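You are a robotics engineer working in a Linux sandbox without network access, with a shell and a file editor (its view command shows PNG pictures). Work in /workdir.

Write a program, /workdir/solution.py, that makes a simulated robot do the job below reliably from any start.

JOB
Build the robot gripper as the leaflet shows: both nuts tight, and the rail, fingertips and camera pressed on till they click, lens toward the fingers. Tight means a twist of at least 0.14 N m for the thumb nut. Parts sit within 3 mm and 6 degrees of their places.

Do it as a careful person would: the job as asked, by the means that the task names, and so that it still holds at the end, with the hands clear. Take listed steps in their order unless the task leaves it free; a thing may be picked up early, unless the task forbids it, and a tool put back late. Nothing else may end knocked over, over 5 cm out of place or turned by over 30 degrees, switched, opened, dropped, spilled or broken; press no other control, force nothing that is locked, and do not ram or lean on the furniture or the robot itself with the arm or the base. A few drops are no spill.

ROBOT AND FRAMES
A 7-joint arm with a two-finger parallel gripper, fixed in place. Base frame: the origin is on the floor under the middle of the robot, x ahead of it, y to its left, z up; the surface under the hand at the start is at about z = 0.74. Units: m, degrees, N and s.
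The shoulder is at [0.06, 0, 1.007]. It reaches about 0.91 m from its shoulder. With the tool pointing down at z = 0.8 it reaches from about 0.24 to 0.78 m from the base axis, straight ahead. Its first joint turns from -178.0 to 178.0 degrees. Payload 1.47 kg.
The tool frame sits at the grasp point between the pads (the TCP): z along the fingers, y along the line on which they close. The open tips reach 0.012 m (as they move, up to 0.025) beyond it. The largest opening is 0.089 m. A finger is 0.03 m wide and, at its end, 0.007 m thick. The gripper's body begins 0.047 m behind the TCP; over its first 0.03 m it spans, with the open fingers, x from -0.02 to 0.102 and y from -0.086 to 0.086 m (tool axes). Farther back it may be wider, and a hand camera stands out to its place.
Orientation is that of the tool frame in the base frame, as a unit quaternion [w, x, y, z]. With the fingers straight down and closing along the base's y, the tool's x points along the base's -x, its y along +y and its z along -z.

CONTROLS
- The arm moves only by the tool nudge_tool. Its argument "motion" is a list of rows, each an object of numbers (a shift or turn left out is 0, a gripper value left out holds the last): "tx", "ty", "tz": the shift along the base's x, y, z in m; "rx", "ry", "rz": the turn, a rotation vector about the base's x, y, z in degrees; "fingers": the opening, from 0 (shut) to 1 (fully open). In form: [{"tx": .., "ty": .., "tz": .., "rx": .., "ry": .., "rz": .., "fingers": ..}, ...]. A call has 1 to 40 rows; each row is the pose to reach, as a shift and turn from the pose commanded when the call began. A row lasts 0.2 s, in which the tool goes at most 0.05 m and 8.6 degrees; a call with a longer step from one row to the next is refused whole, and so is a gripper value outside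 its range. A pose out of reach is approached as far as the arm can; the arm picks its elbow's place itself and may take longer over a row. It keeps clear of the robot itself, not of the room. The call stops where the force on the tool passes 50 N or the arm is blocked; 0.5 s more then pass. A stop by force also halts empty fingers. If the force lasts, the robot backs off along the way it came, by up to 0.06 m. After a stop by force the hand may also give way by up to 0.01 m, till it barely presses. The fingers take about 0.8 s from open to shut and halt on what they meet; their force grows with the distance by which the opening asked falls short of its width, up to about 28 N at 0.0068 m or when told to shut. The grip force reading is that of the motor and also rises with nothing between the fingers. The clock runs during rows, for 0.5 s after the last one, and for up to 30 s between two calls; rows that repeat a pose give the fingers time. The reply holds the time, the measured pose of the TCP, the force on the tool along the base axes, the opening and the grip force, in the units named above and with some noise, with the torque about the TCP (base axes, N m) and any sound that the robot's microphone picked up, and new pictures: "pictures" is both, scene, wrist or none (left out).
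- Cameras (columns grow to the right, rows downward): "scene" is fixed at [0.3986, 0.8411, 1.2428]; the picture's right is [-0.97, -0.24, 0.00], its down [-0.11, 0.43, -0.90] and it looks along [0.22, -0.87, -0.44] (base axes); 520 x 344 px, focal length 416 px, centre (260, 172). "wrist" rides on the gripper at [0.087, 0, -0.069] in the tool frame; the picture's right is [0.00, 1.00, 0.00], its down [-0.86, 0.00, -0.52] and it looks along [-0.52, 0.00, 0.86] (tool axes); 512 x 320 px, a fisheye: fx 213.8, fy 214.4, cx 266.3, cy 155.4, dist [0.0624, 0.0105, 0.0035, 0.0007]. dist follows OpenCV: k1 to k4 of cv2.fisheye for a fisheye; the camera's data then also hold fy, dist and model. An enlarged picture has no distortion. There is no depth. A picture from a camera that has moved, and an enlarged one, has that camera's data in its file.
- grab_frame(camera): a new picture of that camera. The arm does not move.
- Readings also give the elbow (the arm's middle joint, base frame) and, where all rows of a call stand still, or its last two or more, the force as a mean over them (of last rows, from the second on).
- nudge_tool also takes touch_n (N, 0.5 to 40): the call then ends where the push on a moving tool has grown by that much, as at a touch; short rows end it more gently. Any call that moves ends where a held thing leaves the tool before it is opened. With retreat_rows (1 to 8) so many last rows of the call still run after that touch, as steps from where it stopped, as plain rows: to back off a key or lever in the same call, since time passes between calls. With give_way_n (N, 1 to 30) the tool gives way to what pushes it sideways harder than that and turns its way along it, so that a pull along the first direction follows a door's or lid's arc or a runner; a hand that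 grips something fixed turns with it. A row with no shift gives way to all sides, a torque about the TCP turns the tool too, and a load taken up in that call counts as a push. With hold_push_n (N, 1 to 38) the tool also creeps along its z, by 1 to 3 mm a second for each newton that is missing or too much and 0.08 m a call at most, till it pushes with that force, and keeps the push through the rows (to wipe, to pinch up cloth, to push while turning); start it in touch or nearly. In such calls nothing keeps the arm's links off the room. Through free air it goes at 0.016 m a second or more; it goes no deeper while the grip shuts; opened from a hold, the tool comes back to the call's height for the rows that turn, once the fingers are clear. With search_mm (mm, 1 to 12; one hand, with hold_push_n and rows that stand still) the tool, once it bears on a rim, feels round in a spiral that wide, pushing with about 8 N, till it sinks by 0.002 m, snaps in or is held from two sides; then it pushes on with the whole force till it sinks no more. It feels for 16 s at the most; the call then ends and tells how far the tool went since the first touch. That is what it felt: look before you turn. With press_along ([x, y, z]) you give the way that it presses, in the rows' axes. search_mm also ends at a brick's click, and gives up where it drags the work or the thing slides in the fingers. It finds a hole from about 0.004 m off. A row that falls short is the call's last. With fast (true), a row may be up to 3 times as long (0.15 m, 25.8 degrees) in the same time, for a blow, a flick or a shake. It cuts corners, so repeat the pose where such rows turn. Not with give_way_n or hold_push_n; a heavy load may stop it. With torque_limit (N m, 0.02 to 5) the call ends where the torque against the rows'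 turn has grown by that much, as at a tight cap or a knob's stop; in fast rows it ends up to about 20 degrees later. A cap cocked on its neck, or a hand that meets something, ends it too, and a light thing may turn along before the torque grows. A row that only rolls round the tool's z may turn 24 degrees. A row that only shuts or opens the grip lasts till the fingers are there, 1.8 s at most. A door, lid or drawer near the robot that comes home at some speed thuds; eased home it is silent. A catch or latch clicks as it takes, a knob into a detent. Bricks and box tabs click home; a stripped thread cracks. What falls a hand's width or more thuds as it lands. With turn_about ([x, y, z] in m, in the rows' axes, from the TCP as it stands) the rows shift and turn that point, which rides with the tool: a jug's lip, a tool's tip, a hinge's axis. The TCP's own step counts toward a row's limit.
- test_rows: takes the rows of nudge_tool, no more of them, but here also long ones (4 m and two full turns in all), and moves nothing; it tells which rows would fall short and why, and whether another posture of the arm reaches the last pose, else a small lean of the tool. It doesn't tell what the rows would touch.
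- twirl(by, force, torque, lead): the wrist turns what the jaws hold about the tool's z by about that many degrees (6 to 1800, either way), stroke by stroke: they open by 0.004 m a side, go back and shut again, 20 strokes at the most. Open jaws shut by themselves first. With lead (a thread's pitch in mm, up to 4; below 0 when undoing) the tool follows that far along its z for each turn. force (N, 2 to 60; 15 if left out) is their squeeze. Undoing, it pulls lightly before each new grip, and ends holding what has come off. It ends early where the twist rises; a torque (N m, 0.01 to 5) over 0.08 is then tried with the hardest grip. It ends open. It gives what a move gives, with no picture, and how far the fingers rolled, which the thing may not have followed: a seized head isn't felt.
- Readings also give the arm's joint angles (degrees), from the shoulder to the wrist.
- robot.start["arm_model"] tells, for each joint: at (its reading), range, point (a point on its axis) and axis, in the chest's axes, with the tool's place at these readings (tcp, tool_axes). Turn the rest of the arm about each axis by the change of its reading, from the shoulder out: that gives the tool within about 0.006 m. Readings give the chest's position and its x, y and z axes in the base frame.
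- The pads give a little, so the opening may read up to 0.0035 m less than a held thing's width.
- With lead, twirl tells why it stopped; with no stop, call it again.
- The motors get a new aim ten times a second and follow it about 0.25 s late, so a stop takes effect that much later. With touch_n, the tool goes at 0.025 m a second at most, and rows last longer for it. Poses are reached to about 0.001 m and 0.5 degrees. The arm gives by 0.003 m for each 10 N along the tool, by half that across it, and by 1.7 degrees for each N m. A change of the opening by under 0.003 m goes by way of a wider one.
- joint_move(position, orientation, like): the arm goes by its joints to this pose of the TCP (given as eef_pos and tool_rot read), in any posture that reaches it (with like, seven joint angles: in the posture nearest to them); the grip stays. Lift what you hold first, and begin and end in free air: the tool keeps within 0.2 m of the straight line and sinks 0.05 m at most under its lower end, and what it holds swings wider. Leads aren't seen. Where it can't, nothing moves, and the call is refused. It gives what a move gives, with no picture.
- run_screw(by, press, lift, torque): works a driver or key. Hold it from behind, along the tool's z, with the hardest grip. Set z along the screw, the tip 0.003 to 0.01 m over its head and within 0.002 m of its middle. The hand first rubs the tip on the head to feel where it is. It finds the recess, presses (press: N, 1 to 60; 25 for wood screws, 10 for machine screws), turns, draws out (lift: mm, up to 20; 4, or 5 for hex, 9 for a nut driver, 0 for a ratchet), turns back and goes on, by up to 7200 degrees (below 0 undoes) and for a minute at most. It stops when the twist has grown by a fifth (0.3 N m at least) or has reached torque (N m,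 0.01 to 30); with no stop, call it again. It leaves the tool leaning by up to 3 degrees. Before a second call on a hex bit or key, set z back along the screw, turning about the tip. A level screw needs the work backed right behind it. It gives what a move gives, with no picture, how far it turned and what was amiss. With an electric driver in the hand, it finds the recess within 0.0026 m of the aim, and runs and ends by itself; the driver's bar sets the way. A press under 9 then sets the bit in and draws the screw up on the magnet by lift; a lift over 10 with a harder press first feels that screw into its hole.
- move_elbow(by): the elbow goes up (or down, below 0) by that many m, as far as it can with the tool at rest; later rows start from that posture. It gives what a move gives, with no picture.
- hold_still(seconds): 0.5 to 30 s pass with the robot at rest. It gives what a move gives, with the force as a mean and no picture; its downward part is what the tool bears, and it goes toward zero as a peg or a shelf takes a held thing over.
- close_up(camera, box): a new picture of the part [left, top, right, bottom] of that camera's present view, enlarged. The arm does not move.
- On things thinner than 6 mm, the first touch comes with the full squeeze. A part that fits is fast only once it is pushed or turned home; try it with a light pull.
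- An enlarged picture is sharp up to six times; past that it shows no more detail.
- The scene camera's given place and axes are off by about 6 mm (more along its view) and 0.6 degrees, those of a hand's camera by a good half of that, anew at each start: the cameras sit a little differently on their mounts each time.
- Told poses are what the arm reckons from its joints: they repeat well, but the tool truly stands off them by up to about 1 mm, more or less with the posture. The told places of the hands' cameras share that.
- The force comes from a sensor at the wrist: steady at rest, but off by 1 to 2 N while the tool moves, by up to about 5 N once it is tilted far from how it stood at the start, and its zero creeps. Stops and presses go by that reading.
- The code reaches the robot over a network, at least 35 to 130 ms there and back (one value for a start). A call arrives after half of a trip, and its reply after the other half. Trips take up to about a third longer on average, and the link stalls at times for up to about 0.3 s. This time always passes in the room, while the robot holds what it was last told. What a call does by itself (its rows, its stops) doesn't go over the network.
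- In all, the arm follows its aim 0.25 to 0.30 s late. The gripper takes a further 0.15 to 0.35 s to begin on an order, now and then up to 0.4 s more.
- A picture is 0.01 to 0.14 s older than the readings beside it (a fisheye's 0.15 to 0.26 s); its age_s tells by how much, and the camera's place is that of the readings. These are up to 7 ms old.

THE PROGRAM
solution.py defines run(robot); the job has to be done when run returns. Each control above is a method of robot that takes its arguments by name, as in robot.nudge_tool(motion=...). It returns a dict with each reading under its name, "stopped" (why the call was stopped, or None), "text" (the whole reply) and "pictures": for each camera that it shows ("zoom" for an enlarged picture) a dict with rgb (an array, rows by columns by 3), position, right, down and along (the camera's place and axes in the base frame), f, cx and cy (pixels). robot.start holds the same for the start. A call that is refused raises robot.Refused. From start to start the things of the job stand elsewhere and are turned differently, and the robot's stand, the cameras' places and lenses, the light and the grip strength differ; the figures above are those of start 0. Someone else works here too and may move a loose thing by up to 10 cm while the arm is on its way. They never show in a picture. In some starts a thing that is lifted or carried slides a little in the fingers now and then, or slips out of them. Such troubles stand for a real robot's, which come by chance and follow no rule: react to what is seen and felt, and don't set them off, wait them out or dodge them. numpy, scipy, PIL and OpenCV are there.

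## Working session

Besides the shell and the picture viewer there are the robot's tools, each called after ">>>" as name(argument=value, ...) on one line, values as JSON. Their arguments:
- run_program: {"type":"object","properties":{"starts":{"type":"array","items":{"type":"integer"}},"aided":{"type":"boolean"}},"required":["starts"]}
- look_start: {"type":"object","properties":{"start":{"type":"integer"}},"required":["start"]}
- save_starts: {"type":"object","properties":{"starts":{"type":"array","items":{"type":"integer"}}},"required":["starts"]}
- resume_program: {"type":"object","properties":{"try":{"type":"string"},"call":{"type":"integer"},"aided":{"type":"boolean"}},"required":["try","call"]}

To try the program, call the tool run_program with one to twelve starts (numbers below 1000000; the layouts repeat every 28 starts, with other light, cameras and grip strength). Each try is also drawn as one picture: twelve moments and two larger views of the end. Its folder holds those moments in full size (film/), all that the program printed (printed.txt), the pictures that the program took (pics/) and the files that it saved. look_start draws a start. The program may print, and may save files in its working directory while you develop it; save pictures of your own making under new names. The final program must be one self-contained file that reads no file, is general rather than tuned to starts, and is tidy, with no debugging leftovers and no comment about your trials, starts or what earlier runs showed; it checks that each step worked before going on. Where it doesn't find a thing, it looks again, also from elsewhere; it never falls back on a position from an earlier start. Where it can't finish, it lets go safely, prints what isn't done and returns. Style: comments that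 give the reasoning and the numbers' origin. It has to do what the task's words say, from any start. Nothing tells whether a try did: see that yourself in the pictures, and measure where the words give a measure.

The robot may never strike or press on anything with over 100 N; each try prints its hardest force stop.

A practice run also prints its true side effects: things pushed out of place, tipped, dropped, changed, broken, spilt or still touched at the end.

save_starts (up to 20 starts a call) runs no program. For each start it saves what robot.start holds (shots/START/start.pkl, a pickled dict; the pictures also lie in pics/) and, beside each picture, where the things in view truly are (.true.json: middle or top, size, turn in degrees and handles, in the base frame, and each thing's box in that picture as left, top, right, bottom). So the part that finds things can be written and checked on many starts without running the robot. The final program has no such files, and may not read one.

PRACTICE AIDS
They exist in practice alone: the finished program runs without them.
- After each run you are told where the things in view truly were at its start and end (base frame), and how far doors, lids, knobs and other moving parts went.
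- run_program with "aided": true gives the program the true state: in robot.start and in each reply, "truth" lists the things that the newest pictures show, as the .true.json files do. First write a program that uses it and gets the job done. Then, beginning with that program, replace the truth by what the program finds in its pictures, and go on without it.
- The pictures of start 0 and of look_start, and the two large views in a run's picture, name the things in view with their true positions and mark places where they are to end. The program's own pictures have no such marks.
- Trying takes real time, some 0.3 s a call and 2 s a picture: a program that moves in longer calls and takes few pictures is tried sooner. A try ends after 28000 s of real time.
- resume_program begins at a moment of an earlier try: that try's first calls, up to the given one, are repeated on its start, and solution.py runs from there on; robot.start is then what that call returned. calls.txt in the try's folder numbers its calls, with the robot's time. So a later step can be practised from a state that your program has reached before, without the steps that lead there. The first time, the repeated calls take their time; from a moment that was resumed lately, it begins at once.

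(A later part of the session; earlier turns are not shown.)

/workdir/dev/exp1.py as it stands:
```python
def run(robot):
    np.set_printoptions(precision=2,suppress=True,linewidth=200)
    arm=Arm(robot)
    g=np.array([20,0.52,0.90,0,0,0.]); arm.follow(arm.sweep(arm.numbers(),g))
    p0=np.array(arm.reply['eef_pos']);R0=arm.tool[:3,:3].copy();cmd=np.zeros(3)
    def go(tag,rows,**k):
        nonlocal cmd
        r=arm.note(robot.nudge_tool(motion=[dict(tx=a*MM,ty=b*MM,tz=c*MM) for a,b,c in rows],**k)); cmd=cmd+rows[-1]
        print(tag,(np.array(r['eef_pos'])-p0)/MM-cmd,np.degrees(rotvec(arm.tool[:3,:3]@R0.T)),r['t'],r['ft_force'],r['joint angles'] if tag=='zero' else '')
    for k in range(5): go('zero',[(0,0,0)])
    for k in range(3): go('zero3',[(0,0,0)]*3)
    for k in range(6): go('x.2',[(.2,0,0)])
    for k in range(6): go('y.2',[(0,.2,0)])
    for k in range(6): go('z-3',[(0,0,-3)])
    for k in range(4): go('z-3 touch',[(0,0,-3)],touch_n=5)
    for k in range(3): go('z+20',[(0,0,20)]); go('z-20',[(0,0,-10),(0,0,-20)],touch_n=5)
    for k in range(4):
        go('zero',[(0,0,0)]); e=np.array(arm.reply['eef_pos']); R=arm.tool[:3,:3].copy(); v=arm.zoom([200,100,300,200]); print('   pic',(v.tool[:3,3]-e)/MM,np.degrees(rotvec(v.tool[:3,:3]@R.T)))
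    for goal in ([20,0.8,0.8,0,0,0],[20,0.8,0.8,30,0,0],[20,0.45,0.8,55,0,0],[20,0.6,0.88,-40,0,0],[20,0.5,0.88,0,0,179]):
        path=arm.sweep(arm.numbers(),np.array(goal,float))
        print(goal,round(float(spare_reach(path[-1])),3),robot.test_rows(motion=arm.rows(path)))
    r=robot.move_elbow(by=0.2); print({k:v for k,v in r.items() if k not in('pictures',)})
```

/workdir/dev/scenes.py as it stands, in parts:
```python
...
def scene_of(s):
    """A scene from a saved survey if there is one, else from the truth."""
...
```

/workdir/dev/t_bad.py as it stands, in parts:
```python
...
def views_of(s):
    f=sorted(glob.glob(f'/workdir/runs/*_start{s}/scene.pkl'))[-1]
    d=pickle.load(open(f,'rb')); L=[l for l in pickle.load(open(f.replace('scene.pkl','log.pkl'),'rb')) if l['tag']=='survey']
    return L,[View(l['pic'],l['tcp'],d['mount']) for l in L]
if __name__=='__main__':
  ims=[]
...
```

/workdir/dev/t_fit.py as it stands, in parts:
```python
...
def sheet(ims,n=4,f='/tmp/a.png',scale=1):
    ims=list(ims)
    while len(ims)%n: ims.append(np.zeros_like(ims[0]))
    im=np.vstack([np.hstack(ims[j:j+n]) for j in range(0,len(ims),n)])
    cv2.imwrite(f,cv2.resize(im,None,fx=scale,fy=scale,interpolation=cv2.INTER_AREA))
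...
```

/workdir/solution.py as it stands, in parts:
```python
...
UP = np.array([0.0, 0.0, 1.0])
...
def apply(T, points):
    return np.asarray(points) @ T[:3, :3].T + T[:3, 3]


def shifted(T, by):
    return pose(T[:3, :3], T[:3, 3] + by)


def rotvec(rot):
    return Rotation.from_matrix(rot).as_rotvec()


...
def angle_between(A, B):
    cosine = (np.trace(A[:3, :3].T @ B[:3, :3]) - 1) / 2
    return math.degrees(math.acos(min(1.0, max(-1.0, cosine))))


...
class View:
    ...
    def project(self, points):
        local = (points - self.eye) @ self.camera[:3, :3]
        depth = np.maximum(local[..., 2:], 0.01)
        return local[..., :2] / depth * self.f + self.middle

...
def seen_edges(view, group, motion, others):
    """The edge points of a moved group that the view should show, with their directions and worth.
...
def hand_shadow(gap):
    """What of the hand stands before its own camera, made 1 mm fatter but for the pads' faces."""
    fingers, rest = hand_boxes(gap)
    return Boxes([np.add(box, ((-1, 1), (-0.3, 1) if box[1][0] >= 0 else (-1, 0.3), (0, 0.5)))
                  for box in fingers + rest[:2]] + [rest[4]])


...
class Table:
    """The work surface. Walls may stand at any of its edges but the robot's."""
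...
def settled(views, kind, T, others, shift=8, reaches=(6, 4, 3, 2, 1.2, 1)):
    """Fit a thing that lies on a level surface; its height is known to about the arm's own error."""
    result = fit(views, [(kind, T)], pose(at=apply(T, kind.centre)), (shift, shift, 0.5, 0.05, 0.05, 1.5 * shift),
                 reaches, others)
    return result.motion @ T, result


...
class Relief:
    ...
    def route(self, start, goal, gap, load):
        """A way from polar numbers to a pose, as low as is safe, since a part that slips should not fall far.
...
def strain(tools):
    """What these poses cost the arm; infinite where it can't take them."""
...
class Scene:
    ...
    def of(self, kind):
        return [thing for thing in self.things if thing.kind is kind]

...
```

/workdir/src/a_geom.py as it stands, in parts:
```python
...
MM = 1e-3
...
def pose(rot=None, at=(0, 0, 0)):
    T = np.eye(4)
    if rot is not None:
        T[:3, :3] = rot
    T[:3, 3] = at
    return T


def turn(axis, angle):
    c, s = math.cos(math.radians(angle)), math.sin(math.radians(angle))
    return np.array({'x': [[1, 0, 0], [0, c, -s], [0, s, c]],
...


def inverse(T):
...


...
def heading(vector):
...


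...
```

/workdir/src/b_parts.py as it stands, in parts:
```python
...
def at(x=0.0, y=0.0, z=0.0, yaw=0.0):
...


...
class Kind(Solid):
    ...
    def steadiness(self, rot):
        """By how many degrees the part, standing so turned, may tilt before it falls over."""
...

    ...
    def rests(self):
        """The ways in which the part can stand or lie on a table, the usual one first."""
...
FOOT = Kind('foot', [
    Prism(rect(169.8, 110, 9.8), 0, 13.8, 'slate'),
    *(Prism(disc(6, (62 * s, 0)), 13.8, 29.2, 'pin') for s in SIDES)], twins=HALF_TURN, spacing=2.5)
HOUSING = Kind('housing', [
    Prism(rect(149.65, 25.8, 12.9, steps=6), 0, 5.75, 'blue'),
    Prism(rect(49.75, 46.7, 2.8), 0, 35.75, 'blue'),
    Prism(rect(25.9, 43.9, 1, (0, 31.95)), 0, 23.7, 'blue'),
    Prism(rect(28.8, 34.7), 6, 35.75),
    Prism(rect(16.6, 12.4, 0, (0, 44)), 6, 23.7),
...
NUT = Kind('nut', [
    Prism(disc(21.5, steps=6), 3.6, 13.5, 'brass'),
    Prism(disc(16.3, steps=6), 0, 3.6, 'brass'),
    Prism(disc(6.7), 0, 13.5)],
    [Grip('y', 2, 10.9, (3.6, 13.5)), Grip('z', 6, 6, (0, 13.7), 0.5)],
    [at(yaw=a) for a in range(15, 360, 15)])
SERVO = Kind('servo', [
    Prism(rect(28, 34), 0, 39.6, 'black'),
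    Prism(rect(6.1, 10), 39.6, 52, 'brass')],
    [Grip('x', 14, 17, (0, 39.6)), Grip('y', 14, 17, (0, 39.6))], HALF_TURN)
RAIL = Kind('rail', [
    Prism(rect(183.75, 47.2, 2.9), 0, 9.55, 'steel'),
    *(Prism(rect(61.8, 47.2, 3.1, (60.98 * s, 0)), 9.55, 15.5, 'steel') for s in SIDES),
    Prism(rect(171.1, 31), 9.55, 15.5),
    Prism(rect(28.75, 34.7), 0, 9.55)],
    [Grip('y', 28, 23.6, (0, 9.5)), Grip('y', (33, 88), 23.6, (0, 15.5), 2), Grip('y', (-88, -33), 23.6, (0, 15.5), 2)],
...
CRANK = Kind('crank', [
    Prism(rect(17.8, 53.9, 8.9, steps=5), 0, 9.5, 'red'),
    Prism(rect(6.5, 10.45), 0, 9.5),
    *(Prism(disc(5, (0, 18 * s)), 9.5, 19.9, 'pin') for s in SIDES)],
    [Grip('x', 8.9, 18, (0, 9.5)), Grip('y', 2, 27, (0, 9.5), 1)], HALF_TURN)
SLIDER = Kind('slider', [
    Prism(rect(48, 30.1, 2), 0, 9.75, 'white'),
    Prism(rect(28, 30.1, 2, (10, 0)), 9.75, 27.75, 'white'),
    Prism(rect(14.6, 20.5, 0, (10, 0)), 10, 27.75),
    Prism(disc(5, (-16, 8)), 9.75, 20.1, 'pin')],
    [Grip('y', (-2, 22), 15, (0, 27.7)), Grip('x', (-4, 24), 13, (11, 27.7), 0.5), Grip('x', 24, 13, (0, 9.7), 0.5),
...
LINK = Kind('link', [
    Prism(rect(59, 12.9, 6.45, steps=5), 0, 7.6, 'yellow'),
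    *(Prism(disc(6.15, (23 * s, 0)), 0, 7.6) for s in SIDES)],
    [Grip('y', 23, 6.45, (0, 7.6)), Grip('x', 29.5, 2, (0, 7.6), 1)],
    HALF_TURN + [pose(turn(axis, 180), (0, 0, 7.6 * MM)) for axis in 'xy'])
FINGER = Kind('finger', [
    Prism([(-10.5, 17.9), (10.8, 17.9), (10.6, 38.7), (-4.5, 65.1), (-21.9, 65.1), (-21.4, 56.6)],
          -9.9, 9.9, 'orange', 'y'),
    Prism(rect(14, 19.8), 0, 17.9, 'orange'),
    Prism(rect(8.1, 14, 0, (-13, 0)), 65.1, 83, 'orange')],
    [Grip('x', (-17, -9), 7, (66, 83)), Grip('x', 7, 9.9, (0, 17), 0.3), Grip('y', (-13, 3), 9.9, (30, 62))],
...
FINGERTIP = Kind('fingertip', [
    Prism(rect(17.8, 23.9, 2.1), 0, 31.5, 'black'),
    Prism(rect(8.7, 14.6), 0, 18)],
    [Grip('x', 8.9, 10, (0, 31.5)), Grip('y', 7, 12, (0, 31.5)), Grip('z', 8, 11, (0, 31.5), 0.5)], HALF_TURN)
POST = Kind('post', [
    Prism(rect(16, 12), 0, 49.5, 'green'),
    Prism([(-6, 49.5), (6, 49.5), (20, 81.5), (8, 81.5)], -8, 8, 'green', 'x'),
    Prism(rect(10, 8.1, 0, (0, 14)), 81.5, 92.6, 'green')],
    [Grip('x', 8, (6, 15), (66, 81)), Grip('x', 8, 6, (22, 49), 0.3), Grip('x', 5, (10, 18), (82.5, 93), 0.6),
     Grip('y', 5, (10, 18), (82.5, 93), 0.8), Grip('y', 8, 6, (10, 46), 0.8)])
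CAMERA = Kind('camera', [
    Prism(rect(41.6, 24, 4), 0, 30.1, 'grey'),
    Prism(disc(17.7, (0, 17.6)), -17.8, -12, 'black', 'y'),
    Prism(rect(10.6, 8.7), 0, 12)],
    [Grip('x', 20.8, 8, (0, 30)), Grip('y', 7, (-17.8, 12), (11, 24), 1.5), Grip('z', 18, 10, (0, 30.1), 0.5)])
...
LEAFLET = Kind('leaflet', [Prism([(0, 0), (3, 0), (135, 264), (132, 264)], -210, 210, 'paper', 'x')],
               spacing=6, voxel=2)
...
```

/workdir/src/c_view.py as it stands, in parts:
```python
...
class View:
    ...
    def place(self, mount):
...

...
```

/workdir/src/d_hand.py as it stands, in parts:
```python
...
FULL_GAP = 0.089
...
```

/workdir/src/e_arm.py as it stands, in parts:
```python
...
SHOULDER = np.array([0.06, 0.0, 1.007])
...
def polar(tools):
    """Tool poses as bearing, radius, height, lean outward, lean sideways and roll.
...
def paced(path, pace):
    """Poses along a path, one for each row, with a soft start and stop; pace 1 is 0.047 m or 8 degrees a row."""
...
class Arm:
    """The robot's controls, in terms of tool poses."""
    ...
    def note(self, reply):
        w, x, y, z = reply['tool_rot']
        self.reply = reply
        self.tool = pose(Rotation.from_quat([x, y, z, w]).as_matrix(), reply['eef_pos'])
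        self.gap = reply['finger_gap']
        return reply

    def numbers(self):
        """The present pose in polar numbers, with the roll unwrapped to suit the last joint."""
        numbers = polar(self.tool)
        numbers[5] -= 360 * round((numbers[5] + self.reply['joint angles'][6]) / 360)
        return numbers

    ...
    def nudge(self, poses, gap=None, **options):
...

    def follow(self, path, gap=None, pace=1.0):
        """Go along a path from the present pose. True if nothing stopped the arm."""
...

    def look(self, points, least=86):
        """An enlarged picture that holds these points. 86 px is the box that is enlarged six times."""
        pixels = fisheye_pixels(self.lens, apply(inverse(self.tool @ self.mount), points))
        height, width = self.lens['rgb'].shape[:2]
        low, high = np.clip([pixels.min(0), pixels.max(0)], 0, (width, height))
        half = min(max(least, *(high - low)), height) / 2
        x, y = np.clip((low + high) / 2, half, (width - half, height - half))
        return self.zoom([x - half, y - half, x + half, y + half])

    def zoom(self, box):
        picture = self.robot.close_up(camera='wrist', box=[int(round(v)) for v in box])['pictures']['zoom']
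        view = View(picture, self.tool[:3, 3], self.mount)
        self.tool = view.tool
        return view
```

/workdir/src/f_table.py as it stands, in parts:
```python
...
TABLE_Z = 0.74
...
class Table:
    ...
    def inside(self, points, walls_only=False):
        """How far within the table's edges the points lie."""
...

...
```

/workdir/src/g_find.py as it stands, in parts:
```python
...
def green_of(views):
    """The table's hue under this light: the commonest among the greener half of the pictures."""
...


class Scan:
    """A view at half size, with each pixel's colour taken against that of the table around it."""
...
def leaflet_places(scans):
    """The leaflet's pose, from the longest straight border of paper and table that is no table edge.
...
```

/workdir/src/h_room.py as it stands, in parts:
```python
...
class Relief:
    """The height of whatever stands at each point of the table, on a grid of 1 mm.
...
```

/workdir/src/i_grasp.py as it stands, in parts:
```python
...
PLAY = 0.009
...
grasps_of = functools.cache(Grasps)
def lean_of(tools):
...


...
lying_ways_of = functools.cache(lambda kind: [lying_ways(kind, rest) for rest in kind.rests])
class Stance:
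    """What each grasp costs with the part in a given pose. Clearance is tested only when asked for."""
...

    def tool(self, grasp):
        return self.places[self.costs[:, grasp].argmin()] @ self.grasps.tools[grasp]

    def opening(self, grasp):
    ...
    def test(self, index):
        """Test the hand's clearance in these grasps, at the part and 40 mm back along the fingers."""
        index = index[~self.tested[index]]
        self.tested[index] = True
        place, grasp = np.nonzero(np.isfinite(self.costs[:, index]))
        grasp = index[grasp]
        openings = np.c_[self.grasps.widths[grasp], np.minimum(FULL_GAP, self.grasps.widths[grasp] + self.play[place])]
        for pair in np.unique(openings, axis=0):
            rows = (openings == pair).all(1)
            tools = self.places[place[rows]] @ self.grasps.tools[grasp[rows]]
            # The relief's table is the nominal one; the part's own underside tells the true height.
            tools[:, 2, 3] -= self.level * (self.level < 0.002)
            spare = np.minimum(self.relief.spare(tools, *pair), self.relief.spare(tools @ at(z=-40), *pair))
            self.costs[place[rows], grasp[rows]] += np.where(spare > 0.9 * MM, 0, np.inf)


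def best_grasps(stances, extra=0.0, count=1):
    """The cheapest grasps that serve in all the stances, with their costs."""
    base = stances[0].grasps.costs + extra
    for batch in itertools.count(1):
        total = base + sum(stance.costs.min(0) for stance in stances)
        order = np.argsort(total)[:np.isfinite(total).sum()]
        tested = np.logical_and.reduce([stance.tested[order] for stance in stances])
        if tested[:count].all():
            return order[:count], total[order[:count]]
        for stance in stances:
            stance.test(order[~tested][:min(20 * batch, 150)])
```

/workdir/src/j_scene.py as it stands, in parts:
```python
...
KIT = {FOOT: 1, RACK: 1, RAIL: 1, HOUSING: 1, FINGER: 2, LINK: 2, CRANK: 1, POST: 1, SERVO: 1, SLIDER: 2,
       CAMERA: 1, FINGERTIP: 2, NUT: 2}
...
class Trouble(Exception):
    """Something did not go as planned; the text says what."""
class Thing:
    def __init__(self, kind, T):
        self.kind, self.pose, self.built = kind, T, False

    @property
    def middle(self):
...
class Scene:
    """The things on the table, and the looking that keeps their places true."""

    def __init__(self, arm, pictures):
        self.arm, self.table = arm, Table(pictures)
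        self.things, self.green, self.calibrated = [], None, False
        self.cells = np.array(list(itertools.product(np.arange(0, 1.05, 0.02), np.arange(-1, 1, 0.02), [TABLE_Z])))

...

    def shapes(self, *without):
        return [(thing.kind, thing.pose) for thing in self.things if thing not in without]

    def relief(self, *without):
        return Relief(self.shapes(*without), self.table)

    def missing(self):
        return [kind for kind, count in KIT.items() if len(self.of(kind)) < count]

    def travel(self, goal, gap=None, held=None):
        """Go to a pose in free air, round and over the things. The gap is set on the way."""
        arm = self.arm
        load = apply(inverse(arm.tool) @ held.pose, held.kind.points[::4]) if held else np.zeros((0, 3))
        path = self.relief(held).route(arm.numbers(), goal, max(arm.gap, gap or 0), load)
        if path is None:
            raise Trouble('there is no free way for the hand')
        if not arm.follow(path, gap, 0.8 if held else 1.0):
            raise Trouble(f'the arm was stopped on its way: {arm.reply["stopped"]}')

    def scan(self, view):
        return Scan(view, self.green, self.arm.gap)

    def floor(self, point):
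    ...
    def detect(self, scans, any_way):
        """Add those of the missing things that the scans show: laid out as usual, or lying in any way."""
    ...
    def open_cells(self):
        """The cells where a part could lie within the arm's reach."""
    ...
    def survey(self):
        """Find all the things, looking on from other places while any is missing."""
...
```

```bash
cd /workdir; cat > src/k_plan.py <<'EOF'


# ---------------------------------------------------------------------------
# Planning a part's way to its seat: at once, or set down for a better hold
# ---------------------------------------------------------------------------

# What it costs to set a part down and take it anew, in the units of the grasps' costs.
REGRASP = 3.0

# The tool's pose and opening at the part, the part's pose in the tool frame, the width held,
# and where the part goes if that is not yet its seat.
Move = collections.namedtuple('Move', 'cost tool opening hold width stop')


def move_of(cost, here, grasp, stop=None):
    return Move(cost, here.tool(grasp), here.opening(grasp), inverse(here.grasps.tools[grasp]),
                here.grasps.widths[grasp], stop)


def stop_costs(kind):
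    """The cost of setting a part down in each of its rests; one that topples easily costs more."""
    return np.array([REGRASP + 8 / kind.steadiness(rest[:3, :3]) for rest in kind.rests])


def onward_costs(kind, seated):
    """For each rest and each grasp: what the way on to the seat costs once the part is lifted from that rest."""
    lying, own = np.array(lying_ways_of(kind)), grasps_of(kind).costs
    onward = np.tile(seated, (len(lying), 1))
    for _ in range(3):
        through = lying + (stop_costs(kind) + (own + lying + onward).min(1))[:, None]
        onward = np.array([np.minimum(seated, np.delete(through, k, 0).min(0)) for k in range(len(lying))])
    return onward


def free_spots(scene, relief, thing):
    """Bare places for a part, well within reach: roomy ones near its way to the foot first."""
    cells = scene.cells[scene.open_cells() & (scene.table.inside(scene.cells) > thing.kind.radius + 0.03)]
    grid, step = relief.maps[8]
    room = cv2.distanceTransform((grid < TABLE_Z + MM).astype(np.uint8), cv2.DIST_L2, 5) * step * MM
    room = room[tuple(((cells[:, :2] - relief.CORNER) / (step * MM)).astype(int).T)] - thing.kind.radius
    radius = np.linalg.norm((cells - SHOULDER)[:, :2], axis=1)
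    way = sum(np.linalg.norm((cells - other.middle)[:, :2], axis=1) for other in (thing, *scene.of(FOOT)))
    cost = way + 12 * np.maximum(0, 0.05 - room) + 5 * np.maximum(0, np.abs(radius - 0.46) - 0.08)
    spots = []
    for k in np.argsort(cost):
        if room[k] > 0.004 and 0.28 < radius[k] < 0.68 and all(math.dist(cells[k], spot) > 0.07 for spot in spots):
            spots.append(cells[k])
    return spots


def staged_moves(scene, relief, thing, here, seated):
    """Moves that set the part down where it can be taken for its seat, or at least nearer to that."""
    kind, own = thing.kind, here.grasps.costs
    lying, onward = np.array(lying_ways_of(kind)), onward_costs(kind, seated)
    hopes = (own + here.costs.min(0) + lying).min(1) + stop_costs(kind) + (own + lying + onward).min(1)
    best = math.inf
    for k in np.argsort(hopes):
        useful = np.isfinite(lying[k]) & (np.isfinite(here.costs.min(0)) | np.isfinite(onward[k]))
        upright = sum(np.allclose(kind.rests[k][2, :3], (kind.rests[k] @ twin)[2, :3], atol=0.01) for twin in kind.twins)
        for count, spot in enumerate(free_spots(scene, relief, thing)[:14]):
            if hopes[k] + 0.4 * count >= best:
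                break
            for yaw in np.arange(0, 360 / upright, 30) + heading(spot - SHOULDER):
                T = pose(turn('z', yaw), spot) @ kind.rests[k]
                stop = Stance(kind, T, relief, only=useful)
                grasps, costs = best_grasps([here, stop], limit=best - stop_costs(kind)[k])
                if len(grasps):
                    cost = costs[0] + stop_costs(kind)[k] + 0.1 * count
                    _, further = best_grasps([stop], onward[k], limit=best - cost)
                    if len(further):
                        best = cost + further[0]
                        yield move_of(best, here, grasps[0], stop.place(grasps[0]))


def plan_move(scene, thing, seat, lean, haste=0.0, ahead=()):
    """The next move for a part, or None. Haste makes a further stop dearer; ahead are shapes yet to come."""
    kind, relief = thing.kind, scene.relief(thing)
    there = Stance(kind, seat, Relief(scene.shapes(thing) + list(ahead), scene.table) if ahead else relief, lean)
    there.test(np.flatnonzero(np.isfinite(there.costs.min(0))))
    for skews in ((0,), (12, -12), (24, -24)):
        here = Stance(kind, thing.pose, relief, skews=skews)
        here.test(np.flatnonzero(np.isfinite(here.costs.min(0))))
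        grasps, costs = best_grasps([here, there]) if skews == (0,) else ([], [])
        moves = [move_of(cost - haste, here, grasp) for grasp, cost in zip(grasps, costs)]
        least = (here.grasps.costs + here.costs.min(0)).min() + (there.grasps.costs + there.costs.min(0)).min()
        if not moves or moves[0].cost > least + REGRASP:
            moves += staged_moves(scene, relief, thing, here, there.costs.min(0))
        if moves:
            return min(moves, key=lambda move: move.cost)
    return None
EOF
python - <<'EOF'
p='/workdir/src/i_grasp.py'; s=open(p).read()
old=s[s.index("def best_grasps("):]
new='''def best_grasps(stances, extra=0.0, limit=math.inf):
    """The cheapest grasp under the limit that serves in all the stances, and its cost; both as lists of one or none."""
    base = stances[0].grasps.costs + extra
    for batch in itertools.count(1):
        total = base + sum(stance.costs.min(0) for stance in stances)
        order = np.flatnonzero(total < limit)
        order = order[np.argsort(total[order])]
        tested = np.logical_and.reduce([stance.tested[order] for stance in stances])
        if tested[:1].all():
            return order[:1], total[order[:1]]
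        for stance in stances:
            stance.test(order[~tested][:min(20 * batch, 300)])
'''
s=s.replace(old,new)
s=s.replace('''    def tool(self, grasp):
        return self.places[self.costs[:, grasp].argmin()] @ self.grasps.tools[grasp]
''','''    def place(self, grasp):
        return self.places[self.costs[:, grasp].argmin()]

    def tool(self, grasp):
        return self.place(grasp) @ self.grasps.tools[grasp]
''')
s=s.replace('''            rows = (openings == pair).all(1)
            tools = self.places[place[rows]] @ self.grasps.tools[grasp[rows]]
            # The relief's table is the nominal one; the part's own underside tells the true height.
            tools[:, 2, 3] -= self.level * (self.level < 0.002)
            spare = np.minimum(self.relief.spare(tools, *pair), self.relief.spare(tools @ at(z=-40), *pair))
            self.costs[place[rows], grasp[rows]] += np.where(spare > 0.9 * MM, 0, np.inf)
''','''            alike_rows = np.flatnonzero((openings == pair).all(1))
            for rows in np.array_split(alike_rows, 1 + len(alike_rows) // 300):
                tools = self.places[place[rows]] @ self.grasps.tools[grasp[rows]]
                # The relief's table is the nominal one; the part's own underside tells the true height.
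                tools[:, 2, 3] -= self.level * (self.level < 0.002)
                spare = np.minimum(self.relief.spare(tools, *pair), self.relief.spare(tools @ at(z=-40), *pair))
                self.costs[place[rows], grasp[rows]] += np.where(spare > 0.9 * MM, 0, np.inf)
''')
open(p,'w').write(s)
EOF
cat > src/l_steps.py <<'EOF'


# ---------------------------------------------------------------------------
# The leaflet's steps
# ---------------------------------------------------------------------------

# Each part has its seat on a host (mm) and goes in by depth (mm); the hand may lean so far (degrees) there.
Step = collections.namedtuple('Step', 'name kind host seat depth lean')
# A link joins the crank's pin at (0, 18) to a slider's at (45, 8).
LINK_SEAT = at(22.5, 13, 9.75, heading((45, -10)))
STEPS = [
    Step('housing', HOUSING, 'foot', at(z=13.8), 16, 10),
    Step('first nut', NUT, 'housing', at(62, 0, 5.75), 10, 0),
    Step('second nut', NUT, 'housing', at(-62, 0, 5.75), 10, 0),
    Step('servo', SERVO, 'housing', at(z=6), 30, 10),
    Step('rail', RAIL, 'housing', at(z=35.75), 10, 10),
    Step('crank', CRANK, 'servo', at(z=39.6), 13, 10),
    Step('first slider', SLIDER, 'rail', at(61, 0, 9.55), 6, 10),
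    Step('second slider', SLIDER, 'rail', at(-61, 0, 9.55, 180), 6, 10),
    Step('first link', LINK, 'crank', LINK_SEAT, 10.5, 10),
    Step('second link', LINK, 'crank', at(yaw=180) @ LINK_SEAT, 10.5, 10),
    Step('first finger', FINGER, 'first slider', at(10, 0, 10), 18, 50),
    Step('second finger', FINGER, 'second slider', at(10, 0, 10), 18, 50),
    Step('first fingertip', FINGERTIP, 'first finger', at(-13, 0, 65.1), 18, 10),
    Step('second fingertip', FINGERTIP, 'second finger', at(-13, 0, 65.1), 18, 10),
    Step('post', POST, 'housing', at(0, 44, 6), 18, 30),
    Step('camera', CAMERA, 'post', at(0, 14, 81.5), 12, 10)]
EOF
cd dev; cat > t_plan.py <<'EOF'
from t_bad import *
def scene2(s):
    sc,real=scene_of(s)
    if real:
        L,V=views_of(s); g=green_of(V); scans=[Scan(v,g,FULL_GAP) for v in V]
        sc.things=[Thing(LEAFLET,T) for T in leaflet_places(scans)]; sc.detect(scans,False)
    return sc
def show(T):
    n=polar(T); return 'r%.2f L%2.0f roll%4.0f'%(n[1],lean_of(T),n[5])
if __name__=='__main__':
  verbose=os.environ.get('V')
  for s in map(int,sys.argv[1:]):
    sc=scene2(s); foot=sc.of(FOOT)[0]; foot.built=True; t00=time.time()
    if foot.pose[:3,1]@(foot.middle-SHOULDER)<0: foot.pose=foot.pose@at(yaw=180)
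    built={'foot':foot}; out=[]
    for st in STEPS:
        seat=built[st.host].pose@st.seat; loose=[t for t in sc.of(st.kind) if not t.built]
        if not loose:
            th=Thing(st.kind,seat); sc.things.append(th); th.built=True; built[st.name]=th; continue
        th=loose[0]; txt=''
        for n in range(4):
            t0=time.time(); m=plan_move(sc,th,seat,st.lean,n)
            if m is None: txt+='NONE'; break
            if verbose: print(' ',st.name,'cost %.1f'%m.cost,'w%.0f'%(m.width*1e3),'pick',show(m.tool),'tcp',inverse(m.hold)[:3,3]*1e3,'stop %s %s'%(show(m.stop@inverse(m.hold)),m.stop[2,:3]) if m.stop is not None else 'seat lean %.0f'%lean_of(seat@inverse(m.hold)),'%.1fs'%(time.time()-t0))
            if m.stop is None: txt+='%.0f'%lean_of(seat@inverse(m.hold)); break
            txt+=('S' if m.opening>m.width+PLAY+1e-4 else '')+('^' if m.stop[2,2]>.99 and st.kind in(FINGER,POST) else '>'); th.pose=m.stop
        if txt!='0': out.append(st.name.replace('first ','1').replace('second ','2')+':'+txt)
        th.pose=seat; th.built=True; built[st.name]=th
    print(s,'%.0fs'%(time.time()-t00),' '.join(out),flush=True)
EOF
V=1 timeout 550 python t_plan.py 2 0
```

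```text
  housing cost 0.2 w50 pick r0.59 L 0 roll -32 tcp [-0.   -0.   46.55] seat lean 0 11.2s
  first nut cost 0.1 w22 pick r0.63 L 0 roll   1 tcp [-0.    0.   27.67] seat lean 0 3.2s
  second nut cost 0.1 w22 pick r0.48 L 0 roll   4 tcp [-0.    0.   27.67] seat lean 0 1.9s
  servo cost 0.3 w28 pick r0.69 L 0 roll   1 tcp [-0.   -0.   56.57] seat lean 0 2.7s
  rail cost 4.1 w47 pick r0.75 L10 roll -20 tcp [63.91  0.   27.09] seat lean 10 4.4s
  crank cost 1.5 w18 pick r0.72 L 5 roll -47 tcp [-0.   -2.05 28.16] seat lean 5 2.1s
  first slider cost 0.7 w28 pick r0.61 L 0 roll  17 tcp [10.   -0.   42.67] seat lean 0 6.2s
  second slider cost 0.7 w28 pick r0.52 L 0 roll  20 tcp [10.   -0.   42.67] seat lean 0 0.7s
  first link cost 2.4 w13 pick r0.68 L10 roll -18 tcp [-4.49 -0.   29.28] seat lean 10 1.7s
  second link cost 1.3 w13 pick r0.58 L 0 roll -76 tcp [  6.     0.   -19.14] seat lean 180 0.2s
  first finger cost 16.0 w8 pick r0.41 L50 roll  78 tcp [-13.    21.3   90.55] stop r0.44 L40 roll  -1 [0. 0. 1.] 3.3s
  first finger cost -0.6 w8 pick r0.42 L 0 roll  -1 tcp [-13.    -0.    91.97] seat lean 0 1.3s
  second finger cost 15.9 w8 pick r0.37 L 0 roll  22 tcp [-13.    17.97  86.5 ] stop r0.43 L 0 roll -96 [0. 1. 0.] 1.1s
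  second finger cost 9.8 w8 pick r0.43 L40 roll  83 tcp [-13.    22.06  93.01] seat lean 50 1.1s
  first fingertip cost 0.3 w18 pick r0.44 L 0 roll -71 tcp [-0.  -0.  40.7] seat lean 0 4.5s
  second fingertip cost 0.6 w24 pick r0.71 L 5 roll  -5 tcp [ 1.52  0.   33.1 ] seat lean 5 1.1s
  post cost 0.3 w16 pick r0.69 L 0 roll  11 tcp [-0.   10.5  90.19] seat lean 0 3.7s
  camera cost 0.1 w42 pick r0.33 L 0 roll  10 tcp [-0.   -0.   33.92] seat lean 0 4.1s
2 55s rail:10 crank:5 1link:10 2link:180 1finger:^0 2finger:>50 2fingertip:5
  housing cost 0.5 w47 pick r0.30 L 0 roll  10 tcp [-0.    0.   47.98] seat lean 0 0.9s
  first nut cost 0.1 w22 pick r0.51 L 0 roll  -3 tcp [-0.    0.   27.67] seat lean 0 2.1s
  second nut cost 0.1 w22 pick r0.40 L 0 roll   3 tcp [-0.    0.   27.67] seat lean 0 2.0s
  servo cost 0.6 w34 pick r0.52 L 0 roll -81 tcp [-0.    0.   56.22] seat lean 0 1.8s
  rail cost 0.4 w47 pick r0.64 L 0 roll -71 tcp [-0.    0.   24.73] seat lean 0 0.9s
  crank cost 18.1 w18 pick r0.84 L50 roll -33 tcp [ -0.   -20.69  29.94] stop r0.52 L50 roll  -0 [0. 0. 1.] 0.5s
  crank cost -0.4 w18 pick r0.54 L 0 roll  -0 tcp [-0.  -0.  26.7] seat lean 0 0.2s
  first slider cost 1.1 w28 pick r0.58 L 0 roll -47 tcp [10.   -0.   42.67] seat lean 0 0.7s
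  second slider cost 0.2 w30 pick r0.45 L 0 roll  48 tcp [10.    0.   38.57] seat lean 0 0.7s
  first link cost 0.9 w13 pick r0.35 L 0 roll  13 tcp [  6.     0.   -19.14] seat lean 180 0.2s
  second link cost 1.0 w13 pick r0.60 L 0 roll  33 tcp [  6.    -0.   -19.14] seat lean 180 0.2s
  first finger cost 10.9 w8 pick r0.63 L50 roll -98 tcp [-13.    21.3   90.55] seat lean 40 0.9s
  second finger cost 10.9 w8 pick r0.48 L40 roll -51 tcp [-13.    22.06  93.01] seat lean 50 1.1s
  first fingertip cost 0.4 w24 pick r0.68 L 0 roll  82 tcp [-0.    0.   36.62] seat lean 0 1.2s
  second fingertip cost 2.0 w24 pick r0.76 L10 roll -22 tcp [ 9.35  0.   34.25] seat lean 10 0.6s
  post cost 1.1 w16 pick r0.72 L 5 roll  14 tcp [-0.    9.01 90.49] seat lean 5 1.1s
  camera cost 0.7 w42 pick r0.47 L 0 roll -52 tcp [-0.   -0.   33.92] seat lean 0 0.8s
0 16s crank:S>0 1link:180 2link:180 1finger:40 2finger:50 2fingertip:10 post:5
```

```bash
cd /workdir; ls src dev
cd dev; (timeout 570 python t_plan.py 1 3 4 5 6 7 8 9 10 11 12 13 >/tmp/1.txt 2>&1 & timeout 570 python t_plan.py 14 15 16 17 18 19 20 21 22 23 24 25 26 27 >/tmp/2.txt 2>&1; wait); cat /tmp/1.txt /tmp/2.txt | sed -E 's/ [12]link:1[78][05]//g'
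```

```text
dev:
ba.pkl
ba.py
cam0.py
collect.py
dims.py
exp1.py
fingercal.py
leafA.png
leafB.png
lib.py
rect.py
scenes.py
shapes.py
t_bad.py
t_cal.py
t_det.py
t_det2.py
t_fit.py
t_plan.py
truth.py

src:
a_geom.py
b_parts.py
c_view.py
d_hand.py
e_arm.py
f_table.py
g_find.py
h_room.py
i_grasp.py
j_scene.py
k_plan.py
l_steps.py
1 57s 1nut:>0 rail:10 1link:10 1finger:>40 2finger:>40 1fingertip:>0
3 18s 1slider:5 1finger:>40 2finger:>50 post:5
4 21s 2nut:>0 servo:>0 1finger:^0 2finger:>50 post:20
5 20s servo:5 1finger:40 2finger:>^0 2fingertip:5
6 21s 1nut:>0 servo:>0 rail:NONE 1slider:10 1finger:40 2finger:>50 post:^0
7 18s servo:5 1link:>180 1finger:^0 2finger:50 post:5
8 18s rail:>0 2slider:5 1finger:35 2finger:>50 2fingertip:5 post:5
9 19s 1nut:>0 2nut:>0 1finger:50 2finger:>50 2fingertip:5 post:5
10 20s rail:10 2slider:5 1finger:^0 2finger:^0 1fingertip:>0 post:5
11 19s 1nut:>0 crank:5 2link:NONE 1finger:45 2finger:>40 post:15
12 16s rail:10 crank:5 1finger:>35 2finger:>40 post:5
13 18s 2link:10 1finger:>35 2finger:>50 2fingertip:>0 post:5
14 47s housing:10 1nut:>0 servo:10 1finger:40 2finger:>40 post:5
15 18s servo:>0 1link:5 1finger:45 2finger:>40 post:^0
16 17s 1slider:10 1finger:^0 2finger:^0 post:20
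17 19s rail:10 1slider:5 2slider:5 1finger:35 2finger:>50 post:5
18 20s servo:>0 2link:5 1finger:40 2finger:40 post:^0
19 17s rail:5 2slider:10 1finger:>40 2finger:40 1fingertip:10 post:5
20 20s 1nut:>0 rail:NONE 1slider:5 2link:>180 1finger:>40 2finger:50 post:^0
21 17s 1slider:>0 1finger:^0 2finger:50 post:15
22 17s housing:10 1finger:>35 2finger:50 post:5
23 18s 1nut:>0 servo:>0 1finger:35 2finger:NONE post:5
24 18s housing:10 servo:>0 rail:NONE crank:5 1slider:10 1finger:^0 2finger:45
25 19s servo:>0 1link:5 2link:>180 1finger:40 2finger:^0 post:10
26 18s rail:5 2slider:>0 1link:5 2link:>180 1finger:>^0 2finger:50 1fingertip:10 2fingertip:5 post:^0
27 18s rail:10 1link:5 1finger:>40 2finger:50
```

```bash
cd /workdir; python - <<'EOF'
p='src/j_scene.py'; s=open(p).read()
s=s.replace('''        self.kind, self.pose, self.built = kind, T, False
''','''        self.kind, self.pose, self.built = kind, T, False
        self.hold = None
''')
s=s.replace('''        self.things, self.green, self.calibrated = [], None, False
''','''        self.things, self.held, self.green, self.calibrated = [], None, None, False
''')
old=s[s.index("    def shapes(self"):s.index("    def scan(self")]
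new='''    def shapes(self, *without):
        if self.held:
            self.held.pose = self.arm.tool @ self.held.hold
        return [(thing.kind, thing.pose) for thing in self.things if thing not in without]

    def relief(self, *without):
        return Relief(self.shapes(self.held, *without), self.table)

    def missing(self):
        return [kind for kind, count in KIT.items() if len(self.of(kind)) < count]

    def travel(self, goal, gap=None):
        """Go to a pose in free air, round and over the things. The gap is set on the way."""
        arm, held = self.arm, self.held
        load = apply(held.hold, held.kind.points[::4]) if held else np.zeros((0, 3))
        path = self.relief().route(arm.numbers(), goal, max(arm.gap, gap or 0), load)
        if path is None:
            raise Trouble('there is no free way for the hand')
        if not arm.follow(path, gap, 0.8 if held else 1.0):
            raise Trouble(f'the arm was stopped on its way: {arm.reply["stopped"]}')

'''
s=s.replace(old,new)
open(p,'w').write(s)

p='src/e_arm.py'; s=open(p).read()
s=s.replace('''    def look(self, points''','''    def creep(self, path, touch, step=0.003, **options):
        """Go slowly along a path, in rows of this length, till the push grows by touch (N). True if it did."""
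        poses = paced([self.tool, *path], step / 0.047)
        for k in range(0, len(poses), 40):
            if self.nudge(poses[k:k + 40], touch_n=touch, **options)['stopped']:
                return True
        return False

    def grip(self, gap):
        return self.nudge([self.tool], gap)

    def press(self, force, rows=5, **options):
        """Push straight down with this force for so many rows."""
        return self.nudge([self.tool] * rows, hold_push_n=force, press_along=[0, 0, -1], **options)

    def look(self, points''')
open(p,'w').write(s)
EOF
cat > src/m_work.py <<'EOF'


# ---------------------------------------------------------------------------
# Taking parts, setting them down and putting them in
# ---------------------------------------------------------------------------

# From this far back along the fingers the camera sees a part past the fingertips.
HOVER = 55
FINE = (3, 2, 1.2, 0.8, 0.5, 0.5)


def raised(T, by):
    return shifted(T, by * MM * UP)


class Builder:
    def __init__(self, robot):
        self.robot, self.arm = robot, Arm(robot)
        self.scene = Scene(self.arm, robot.start['pictures'])
        self.built = {}

    def hand(self):
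        return hand_shadow(self.arm.gap), self.arm.tool

    def seat(self, step):
        return self.built[step.host].pose @ step.seat

    def take(self, thing, move):
        scene, arm = self.scene, self.arm
        grasp = inverse(thing.pose) @ move.tool
        scene.travel(move.tool @ at(z=-HOVER), move.opening)
        view = arm.look(apply(thing.pose, thing.kind.corners * 1.0), 120)
        T, result = settled([view], thing.kind, thing.pose, [self.hand(), *scene.shapes(thing)], 4, (5, 4, *FINE))
        if result.share < 0.45:
            raise Trouble(f'the {thing.kind.name} is not where it was')
        thing.pose = T
        tool = T @ grasp
        if arm.creep([tool @ at(z=-40), tool], 5, 0.005) and math.dist(arm.tool[:3, 3], tool[:3, 3]) > 0.003:
            raise Trouble(f'the fingers met something at the {thing.kind.name}')
        arm.grip(0)
        if not -0.0042 < arm.gap - move.width < 0.002:
            raise Trouble(f'the fingers did not close on the {thing.kind.name}')
        # The pads centre the part and square it up; within their plane it stays as it lay.
        off = inverse(arm.tool) @ tool
        thing.hold = pose(turn('y', math.degrees(rotvec(off[:3, :3])[1])), off[:3, 3] * (1, 0, 1)) @ move.hold
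        scene.held = thing

    def tool_for(self, thing, place):
        """The tool's pose that brings a held part to a place, in the easiest of its like turns."""
        tools = place @ np.array(thing.kind.twins) @ inverse(thing.hold)
        return tools[np.argmin(np.minimum(strain(tools), 100) + lean_of(tools))]

    def measure_hold(self, thing, view):
        frame = pose(self.arm.tool[:3, :3], apply(self.arm.tool @ thing.hold, thing.kind.centre))
        others = [self.hand(), *self.scene.shapes(thing)]
        result = fit([view], [(thing.kind, thing.pose)], frame, (1, 0.2, 1, 0.3, 2, 0.3), FINE, others)
        thing.hold = inverse(self.arm.tool) @ result.motion @ thing.pose
        return result

    def measure_build(self, view, about):
        scene = self.scene
        built = list(self.built.values())
        others = [self.hand(), *scene.shapes(*built)]
        result = fit([view], [(t.kind, t.pose) for t in built], pose(at=about), (2, 2, 0.7, 0.1, 0.1, 1), (4, *FINE), others)
        for thing in built:
            thing.pose = result.motion @ thing.pose
        return result

    def let_go(self, opening):
        arm, thing = self.arm, self.scene.held
        thing.pose = arm.tool @ thing.hold
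        self.scene.held = None
        arm.grip(opening)
        arm.follow([arm.tool @ at(z=-35)], pace=0.5)

    def set_down(self, thing, move):
        scene, arm = self.scene, self.arm
        scene.travel(raised(move.stop @ inverse(thing.hold), 12))
        self.measure_hold(thing, arm.look(apply(arm.tool @ thing.hold, thing.kind.corners)))
        tool = move.stop @ inverse(thing.hold)
        arm.creep([raised(tool, 4)], 5)
        arm.creep([raised(tool, -3)], 2.5, 0.001)
        self.let_go(move.width + PLAY)
        thing.pose = shifted(thing.pose, (TABLE_Z - apply(thing.pose, thing.kind.corners)[:, 2].min()) * UP)

    def put_in(self, thing, step, move):
        scene, arm = self.scene, self.arm
        scene.travel(raised(self.tool_for(thing, self.seat(step)), step.depth + 8))
        corners = thing.kind.corners
        view = arm.look(np.vstack([apply(arm.tool @ thing.hold, corners), apply(self.seat(step), corners)]), 130)
        self.measure_hold(thing, view)
        self.measure_build(view, self.seat(step)[:3, 3])
        tool = self.tool_for(thing, self.seat(step))
        arm.follow([raised(tool, step.depth + 3)], pace=0.3)
        arm.creep([raised(tool, -3)], 5, 0.002)
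        if thing.kind is NUT:
            self.screw(thing, step, tool)
        else:
            if arm.tool[2, 3] - tool[2, 3] > 0.003:
                arm.press(12, 3, search_mm=3)
            arm.press(25 if thing.kind in (RAIL, FINGERTIP, CAMERA) else 10, 10)
        self.let_go(move.width + PLAY)
        thing.built, self.built[step.name] = True, thing
        seat = self.seat(step)
        thing.pose = min((seat @ twin for twin in thing.kind.twins[:2]), key=lambda T: angle_between(T, thing.pose))
        thing.pose = seat
        view = arm.look(apply(seat, corners), 130)
        self.measure_build(view, seat[:3, 3])
        fit([view], [(thing.kind, seat)], seat, (2, 2, 3, 2, 2, 3), (4, *FINE), [self.hand(), *scene.shapes(thing)])

    def screw(self, thing, step, tool):
        for _ in range(3):
            reply = self.arm.note(self.robot.twirl(by=1800, force=20, torque=0.2, lead=1.5))
            if reply['stopped']:
                break

    def do(self, step):
        scene = self.scene
        for stops in range(4):
            loose = [thing for thing in scene.of(step.kind) if not thing.built]
            moves = [(plan_move(scene, thing, self.seat(step), step.lean, stops), thing) for thing in loose]
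            move, thing = min((m for m in moves if m[0]), key=lambda m: m[0].cost)
            self.take(thing, move)
            if move.stop is None:
                return self.put_in(thing, step, move)
            self.set_down(thing, move)

    def begin(self):
        self.scene.survey()
        foot = self.scene.of(FOOT)[0]
        if foot.pose[:3, 1] @ (foot.middle - SHOULDER) < 0:
            foot.pose = foot.pose @ at(yaw=180)
        foot.built, self.built['foot'] = True, foot
EOF
cat > dev/trace.py <<'EOF'


# ======================= dev tracing (never in the final file) =======================
import pickle, os, json, time, traceback, copyreg, sys
_log = open('trace.txt', 'w', buffering=1)
def say(*a): print(*a, file=_log)
np.set_printoptions(precision=2, suppress=True, linewidth=200)
_calls = [0]; _pics = [0]
class Traced:
    def __init__(self, robot): self._r = robot; self.start = robot.start; self.Refused = robot.Refused; self._last = robot.start
    def __getattr__(self, name):
        f = getattr(self._r, name)
        def call(**kw):
            try: r = f(**kw)
            except Exception as e: say('REFUSED', name, e); raise
            _calls[0] += 1
            if name in ('close_up', 'grab_frame', 'test_rows'): return r
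            m = kw.get('motion'); o = {k: v for k, v in kw.items() if k != 'motion'}
            what = name if not m else '%dr d%s%s' % (len(m), np.round([m[-1].get(k, 0) * 1e3 for k in ('tx', 'ty', 'tz')], 1), ' f%.2f' % m[-1]['fingers'] if 'fingers' in m[-1] else '')
            extra = {k: v for k, v in r.items() if k not in ('t', 'eef_pos', 'tool_rot', 'ft_force', 'ft_torque', 'finger_gap', 'grip_force', 'joint angles', 'elbow', 'chest position', 'chest axes', 'text', 'pictures', 'stopped', 'truth', 'mean force', 'mean torque')}
            say('  #%d t%.0f %s %s -> went%s z%.1f F%s gap%.1f%s%s' % (_calls[0], r['t'], what, ' '.join('%s=%s' % kv for kv in o.items() if kv[0] != 'press_along'), np.round((np.array(r['eef_pos']) - self._last['eef_pos']) * 1e3, 1), r['eef_pos'][2] * 1e3,
                np.round(r['ft_force'], 1), r['finger_gap'] * 1e3, ' STOP ' + str(r['stopped']) if r['stopped'] else '', ' ' + str(extra) if extra else ''))
            if name == 'twirl' or 'search_mm' in kw: say('     j', r['joint angles'], r['ft_torque'])
            self._last = r
            return r
        return call
_zoom = Arm.zoom
_current = [None]
def _flush():
    v = _current[0]
    if v is not None: cv2.imwrite('v%03d.jpg' % v.number, v.drawn, [cv2.IMWRITE_JPEG_QUALITY, 88])
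def zoom(self, box):
    _flush()
    class R:
        def close_up(s, **kw):
            s.r = robot.close_up(**kw); return s.r
    robot, r = self.robot, R(); self.robot = r
    try: v = _zoom(self, box)
    finally: self.robot = robot
    pic = r.r['pictures']['zoom']; _pics[0] += 1; v.number = _pics[0]
    v.drawn = (255 * (pic['rgb'][:, :, ::-1] / 255.) ** .7).astype(np.uint8).copy()
    cv2.putText(v.drawn, '%d %s' % (v.number, _stage[0]), (4, 16), 0, .55, (0, 255, 255), 2)
    b = _builder[0]
    pickle.dump(dict(pic=pic, tcp=self.tool[:3, 3].copy(), mount=self.mount, gap=self.gap, stage=_stage[0], state=_state(b)), open('v%03d.pkl' % v.number, 'wb'))
    _current[0] = v
    return v
Arm.zoom = zoom
_stage = ['survey']; _builder = [None]; _quiet = [0]
_fit = fit
def fit(views, group, frame, doubt, reaches, others=()):
    r = _fit(views, group, frame, doubt, reaches, others)
    if not _quiet[0] and len(views) == 1 and hasattr(views[0], 'drawn') and isinstance(group[0][0], Kind):
        v = views[0]; D = inverse(frame) @ r.motion @ frame
        say('  fit v%d %s: share %.2f n%d d%s r%s spread%s' % (v.number, group[0][0].name if len(group) == 1 else 'build', r.share, r.count, D[:3, 3] * 1e3, np.degrees(rotvec(D[:3, :3])), r.spread))
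        pts = apply(r.motion, seen_edges(v, group, r.motion, others)[0])
        for u in v.project(pts): cv2.circle(v.drawn, tuple((u * 16).astype(int)), 12, (255, 0, 255) if len(group) == 1 else (0, 255, 0), -1, cv2.LINE_AA, 4)
    return r
def _hush(owner, name):
    f = getattr(owner, name) if owner else globals()[name]
    def g(*a, **k):
        _quiet[0] += 1
        try: return f(*a, **k)
        finally: _quiet[0] -= 1
    setattr(owner, name, g) if owner else globals().__setitem__(name, g)
_hush(Scene, 'detect'); _hush(None, 'merit')
def _state(b):
    s = b.scene
    return dict(things=[dict(vars(t), kind=t.kind.name) for t in s.things], held=s.things.index(s.held) if s.held in s.things else None,
                built={n: s.things.index(t) for n, t in b.built.items()}, table=vars(s.table), green=s.green, mount=b.arm.mount)
def _announce(name):
    f = getattr(Builder, name)
    def g(self, *a, **k):
        what = ' '.join(x.name if isinstance(x, Step) else x.kind.name if isinstance(x, Thing) else
                        'cost%.1f w%.0f lean%.0f tcp%s' % (x.cost, x.width * 1e3, lean_of(x.tool), inverse(x.hold)[:3, 3] * 1e3) if isinstance(x, Move) else '' for x in a)
        if name == 'do':
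            say('== %s (call %d)' % (what, _calls[0])); pickle.dump(dict(_state(self), lens=self.arm.lens), open('state%d.pkl' % _calls[0], 'wb'))
        else: say(' ' + name, what)
        _stage[0] = name + ' ' + what[:24]
        return f(self, *a, **k)
    setattr(Builder, name, g)
for _n in ('do', 'take', 'set_down', 'put_in'): _announce(_n)
_init = Builder.__init__
def _binit(self, robot):
    _builder[0] = self
    if RESUME:
        d = pickle.load(open(RESUME, 'rb')); _calls[0] = int(RESUME.split('state')[-1][:-4])
        self.robot = robot; robot.start = dict(robot.start, pictures=dict(wrist=d['lens']))
        _T = Table.__init__; Table.__init__ = lambda t, p: vars(t).update(d['table'])
        _init(self, robot); s = self.scene
        kinds = {k.name: k for k in [*KIT, LEAFLET]}
        for t in d['things']:
            th = Thing(kinds[t['kind']], t['pose']); vars(th).update(t, kind=th.kind); s.things.append(th)
        self.built = {n: s.things[k] for n, k in d['built'].items()}
        s.green, s.calibrated, self.arm.mount = d['green'], True, d['mount']
        self.begin = lambda: None
    else: _init(self, robot)
Builder.__init__ = _binit
_run = run
def run(robot):
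    try: _run(Traced(robot))
    except BaseException: say(traceback.format_exc()); raise
    finally: _flush()
EOF
cat > dev/exp2.py <<'EOF'


def run(robot):
    b = Builder(robot); b.begin()
    for step in STEPS[:UNTIL]:
        if step.name not in b.built: b.do(step)
EOF
cat > mk.sh <<'EOF'
#!/bin/bash
# mk.sh [exp file] [RESUME state path] [UNTIL]
cd /workdir; (cat src/*.py; echo "RESUME='$2'; UNTIL=${3:-99}"; [ -n "$1" ] && cat dev/$1; cat dev/trace.py) > solution.py; python -m py_compile solution.py && rm -rf __pycache__
EOF
cat > dev/sheet.py <<'EOF'
import sys,cv2,numpy as np,glob
run=sorted(glob.glob('/workdir/runs/'+sys.argv[1]+'*'))[-1]; ns=[]
for a in sys.argv[2:]:
    if '-' in a: x,y=a.split('-'); ns+=range(int(x),int(y)+1)
    else: ns.append(int(a))
ims=[im for im in (cv2.imread('%s/v%03d.jpg'%(run,n)) for n in ns) if im is not None]
ims=[cv2.resize(im,(512,512)) for im in ims]
n=min(len(ims),3 if len(ims)<=6 else 4 if len(ims)<=12 else 6)
while len(ims)%n: ims.append(0*ims[0])
im=np.vstack([np.hstack(ims[j:j+n]) for j in range(0,len(ims),n)]); s=min(1,1600/im.shape[1])
cv2.imwrite('/tmp/a.png',cv2.resize(im,None,fx=s,fy=s,interpolation=cv2.INTER_AREA))
EOF
chmod +x mk.sh; ./mk.sh exp2.py "" 2
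```

```text
(no output)
```

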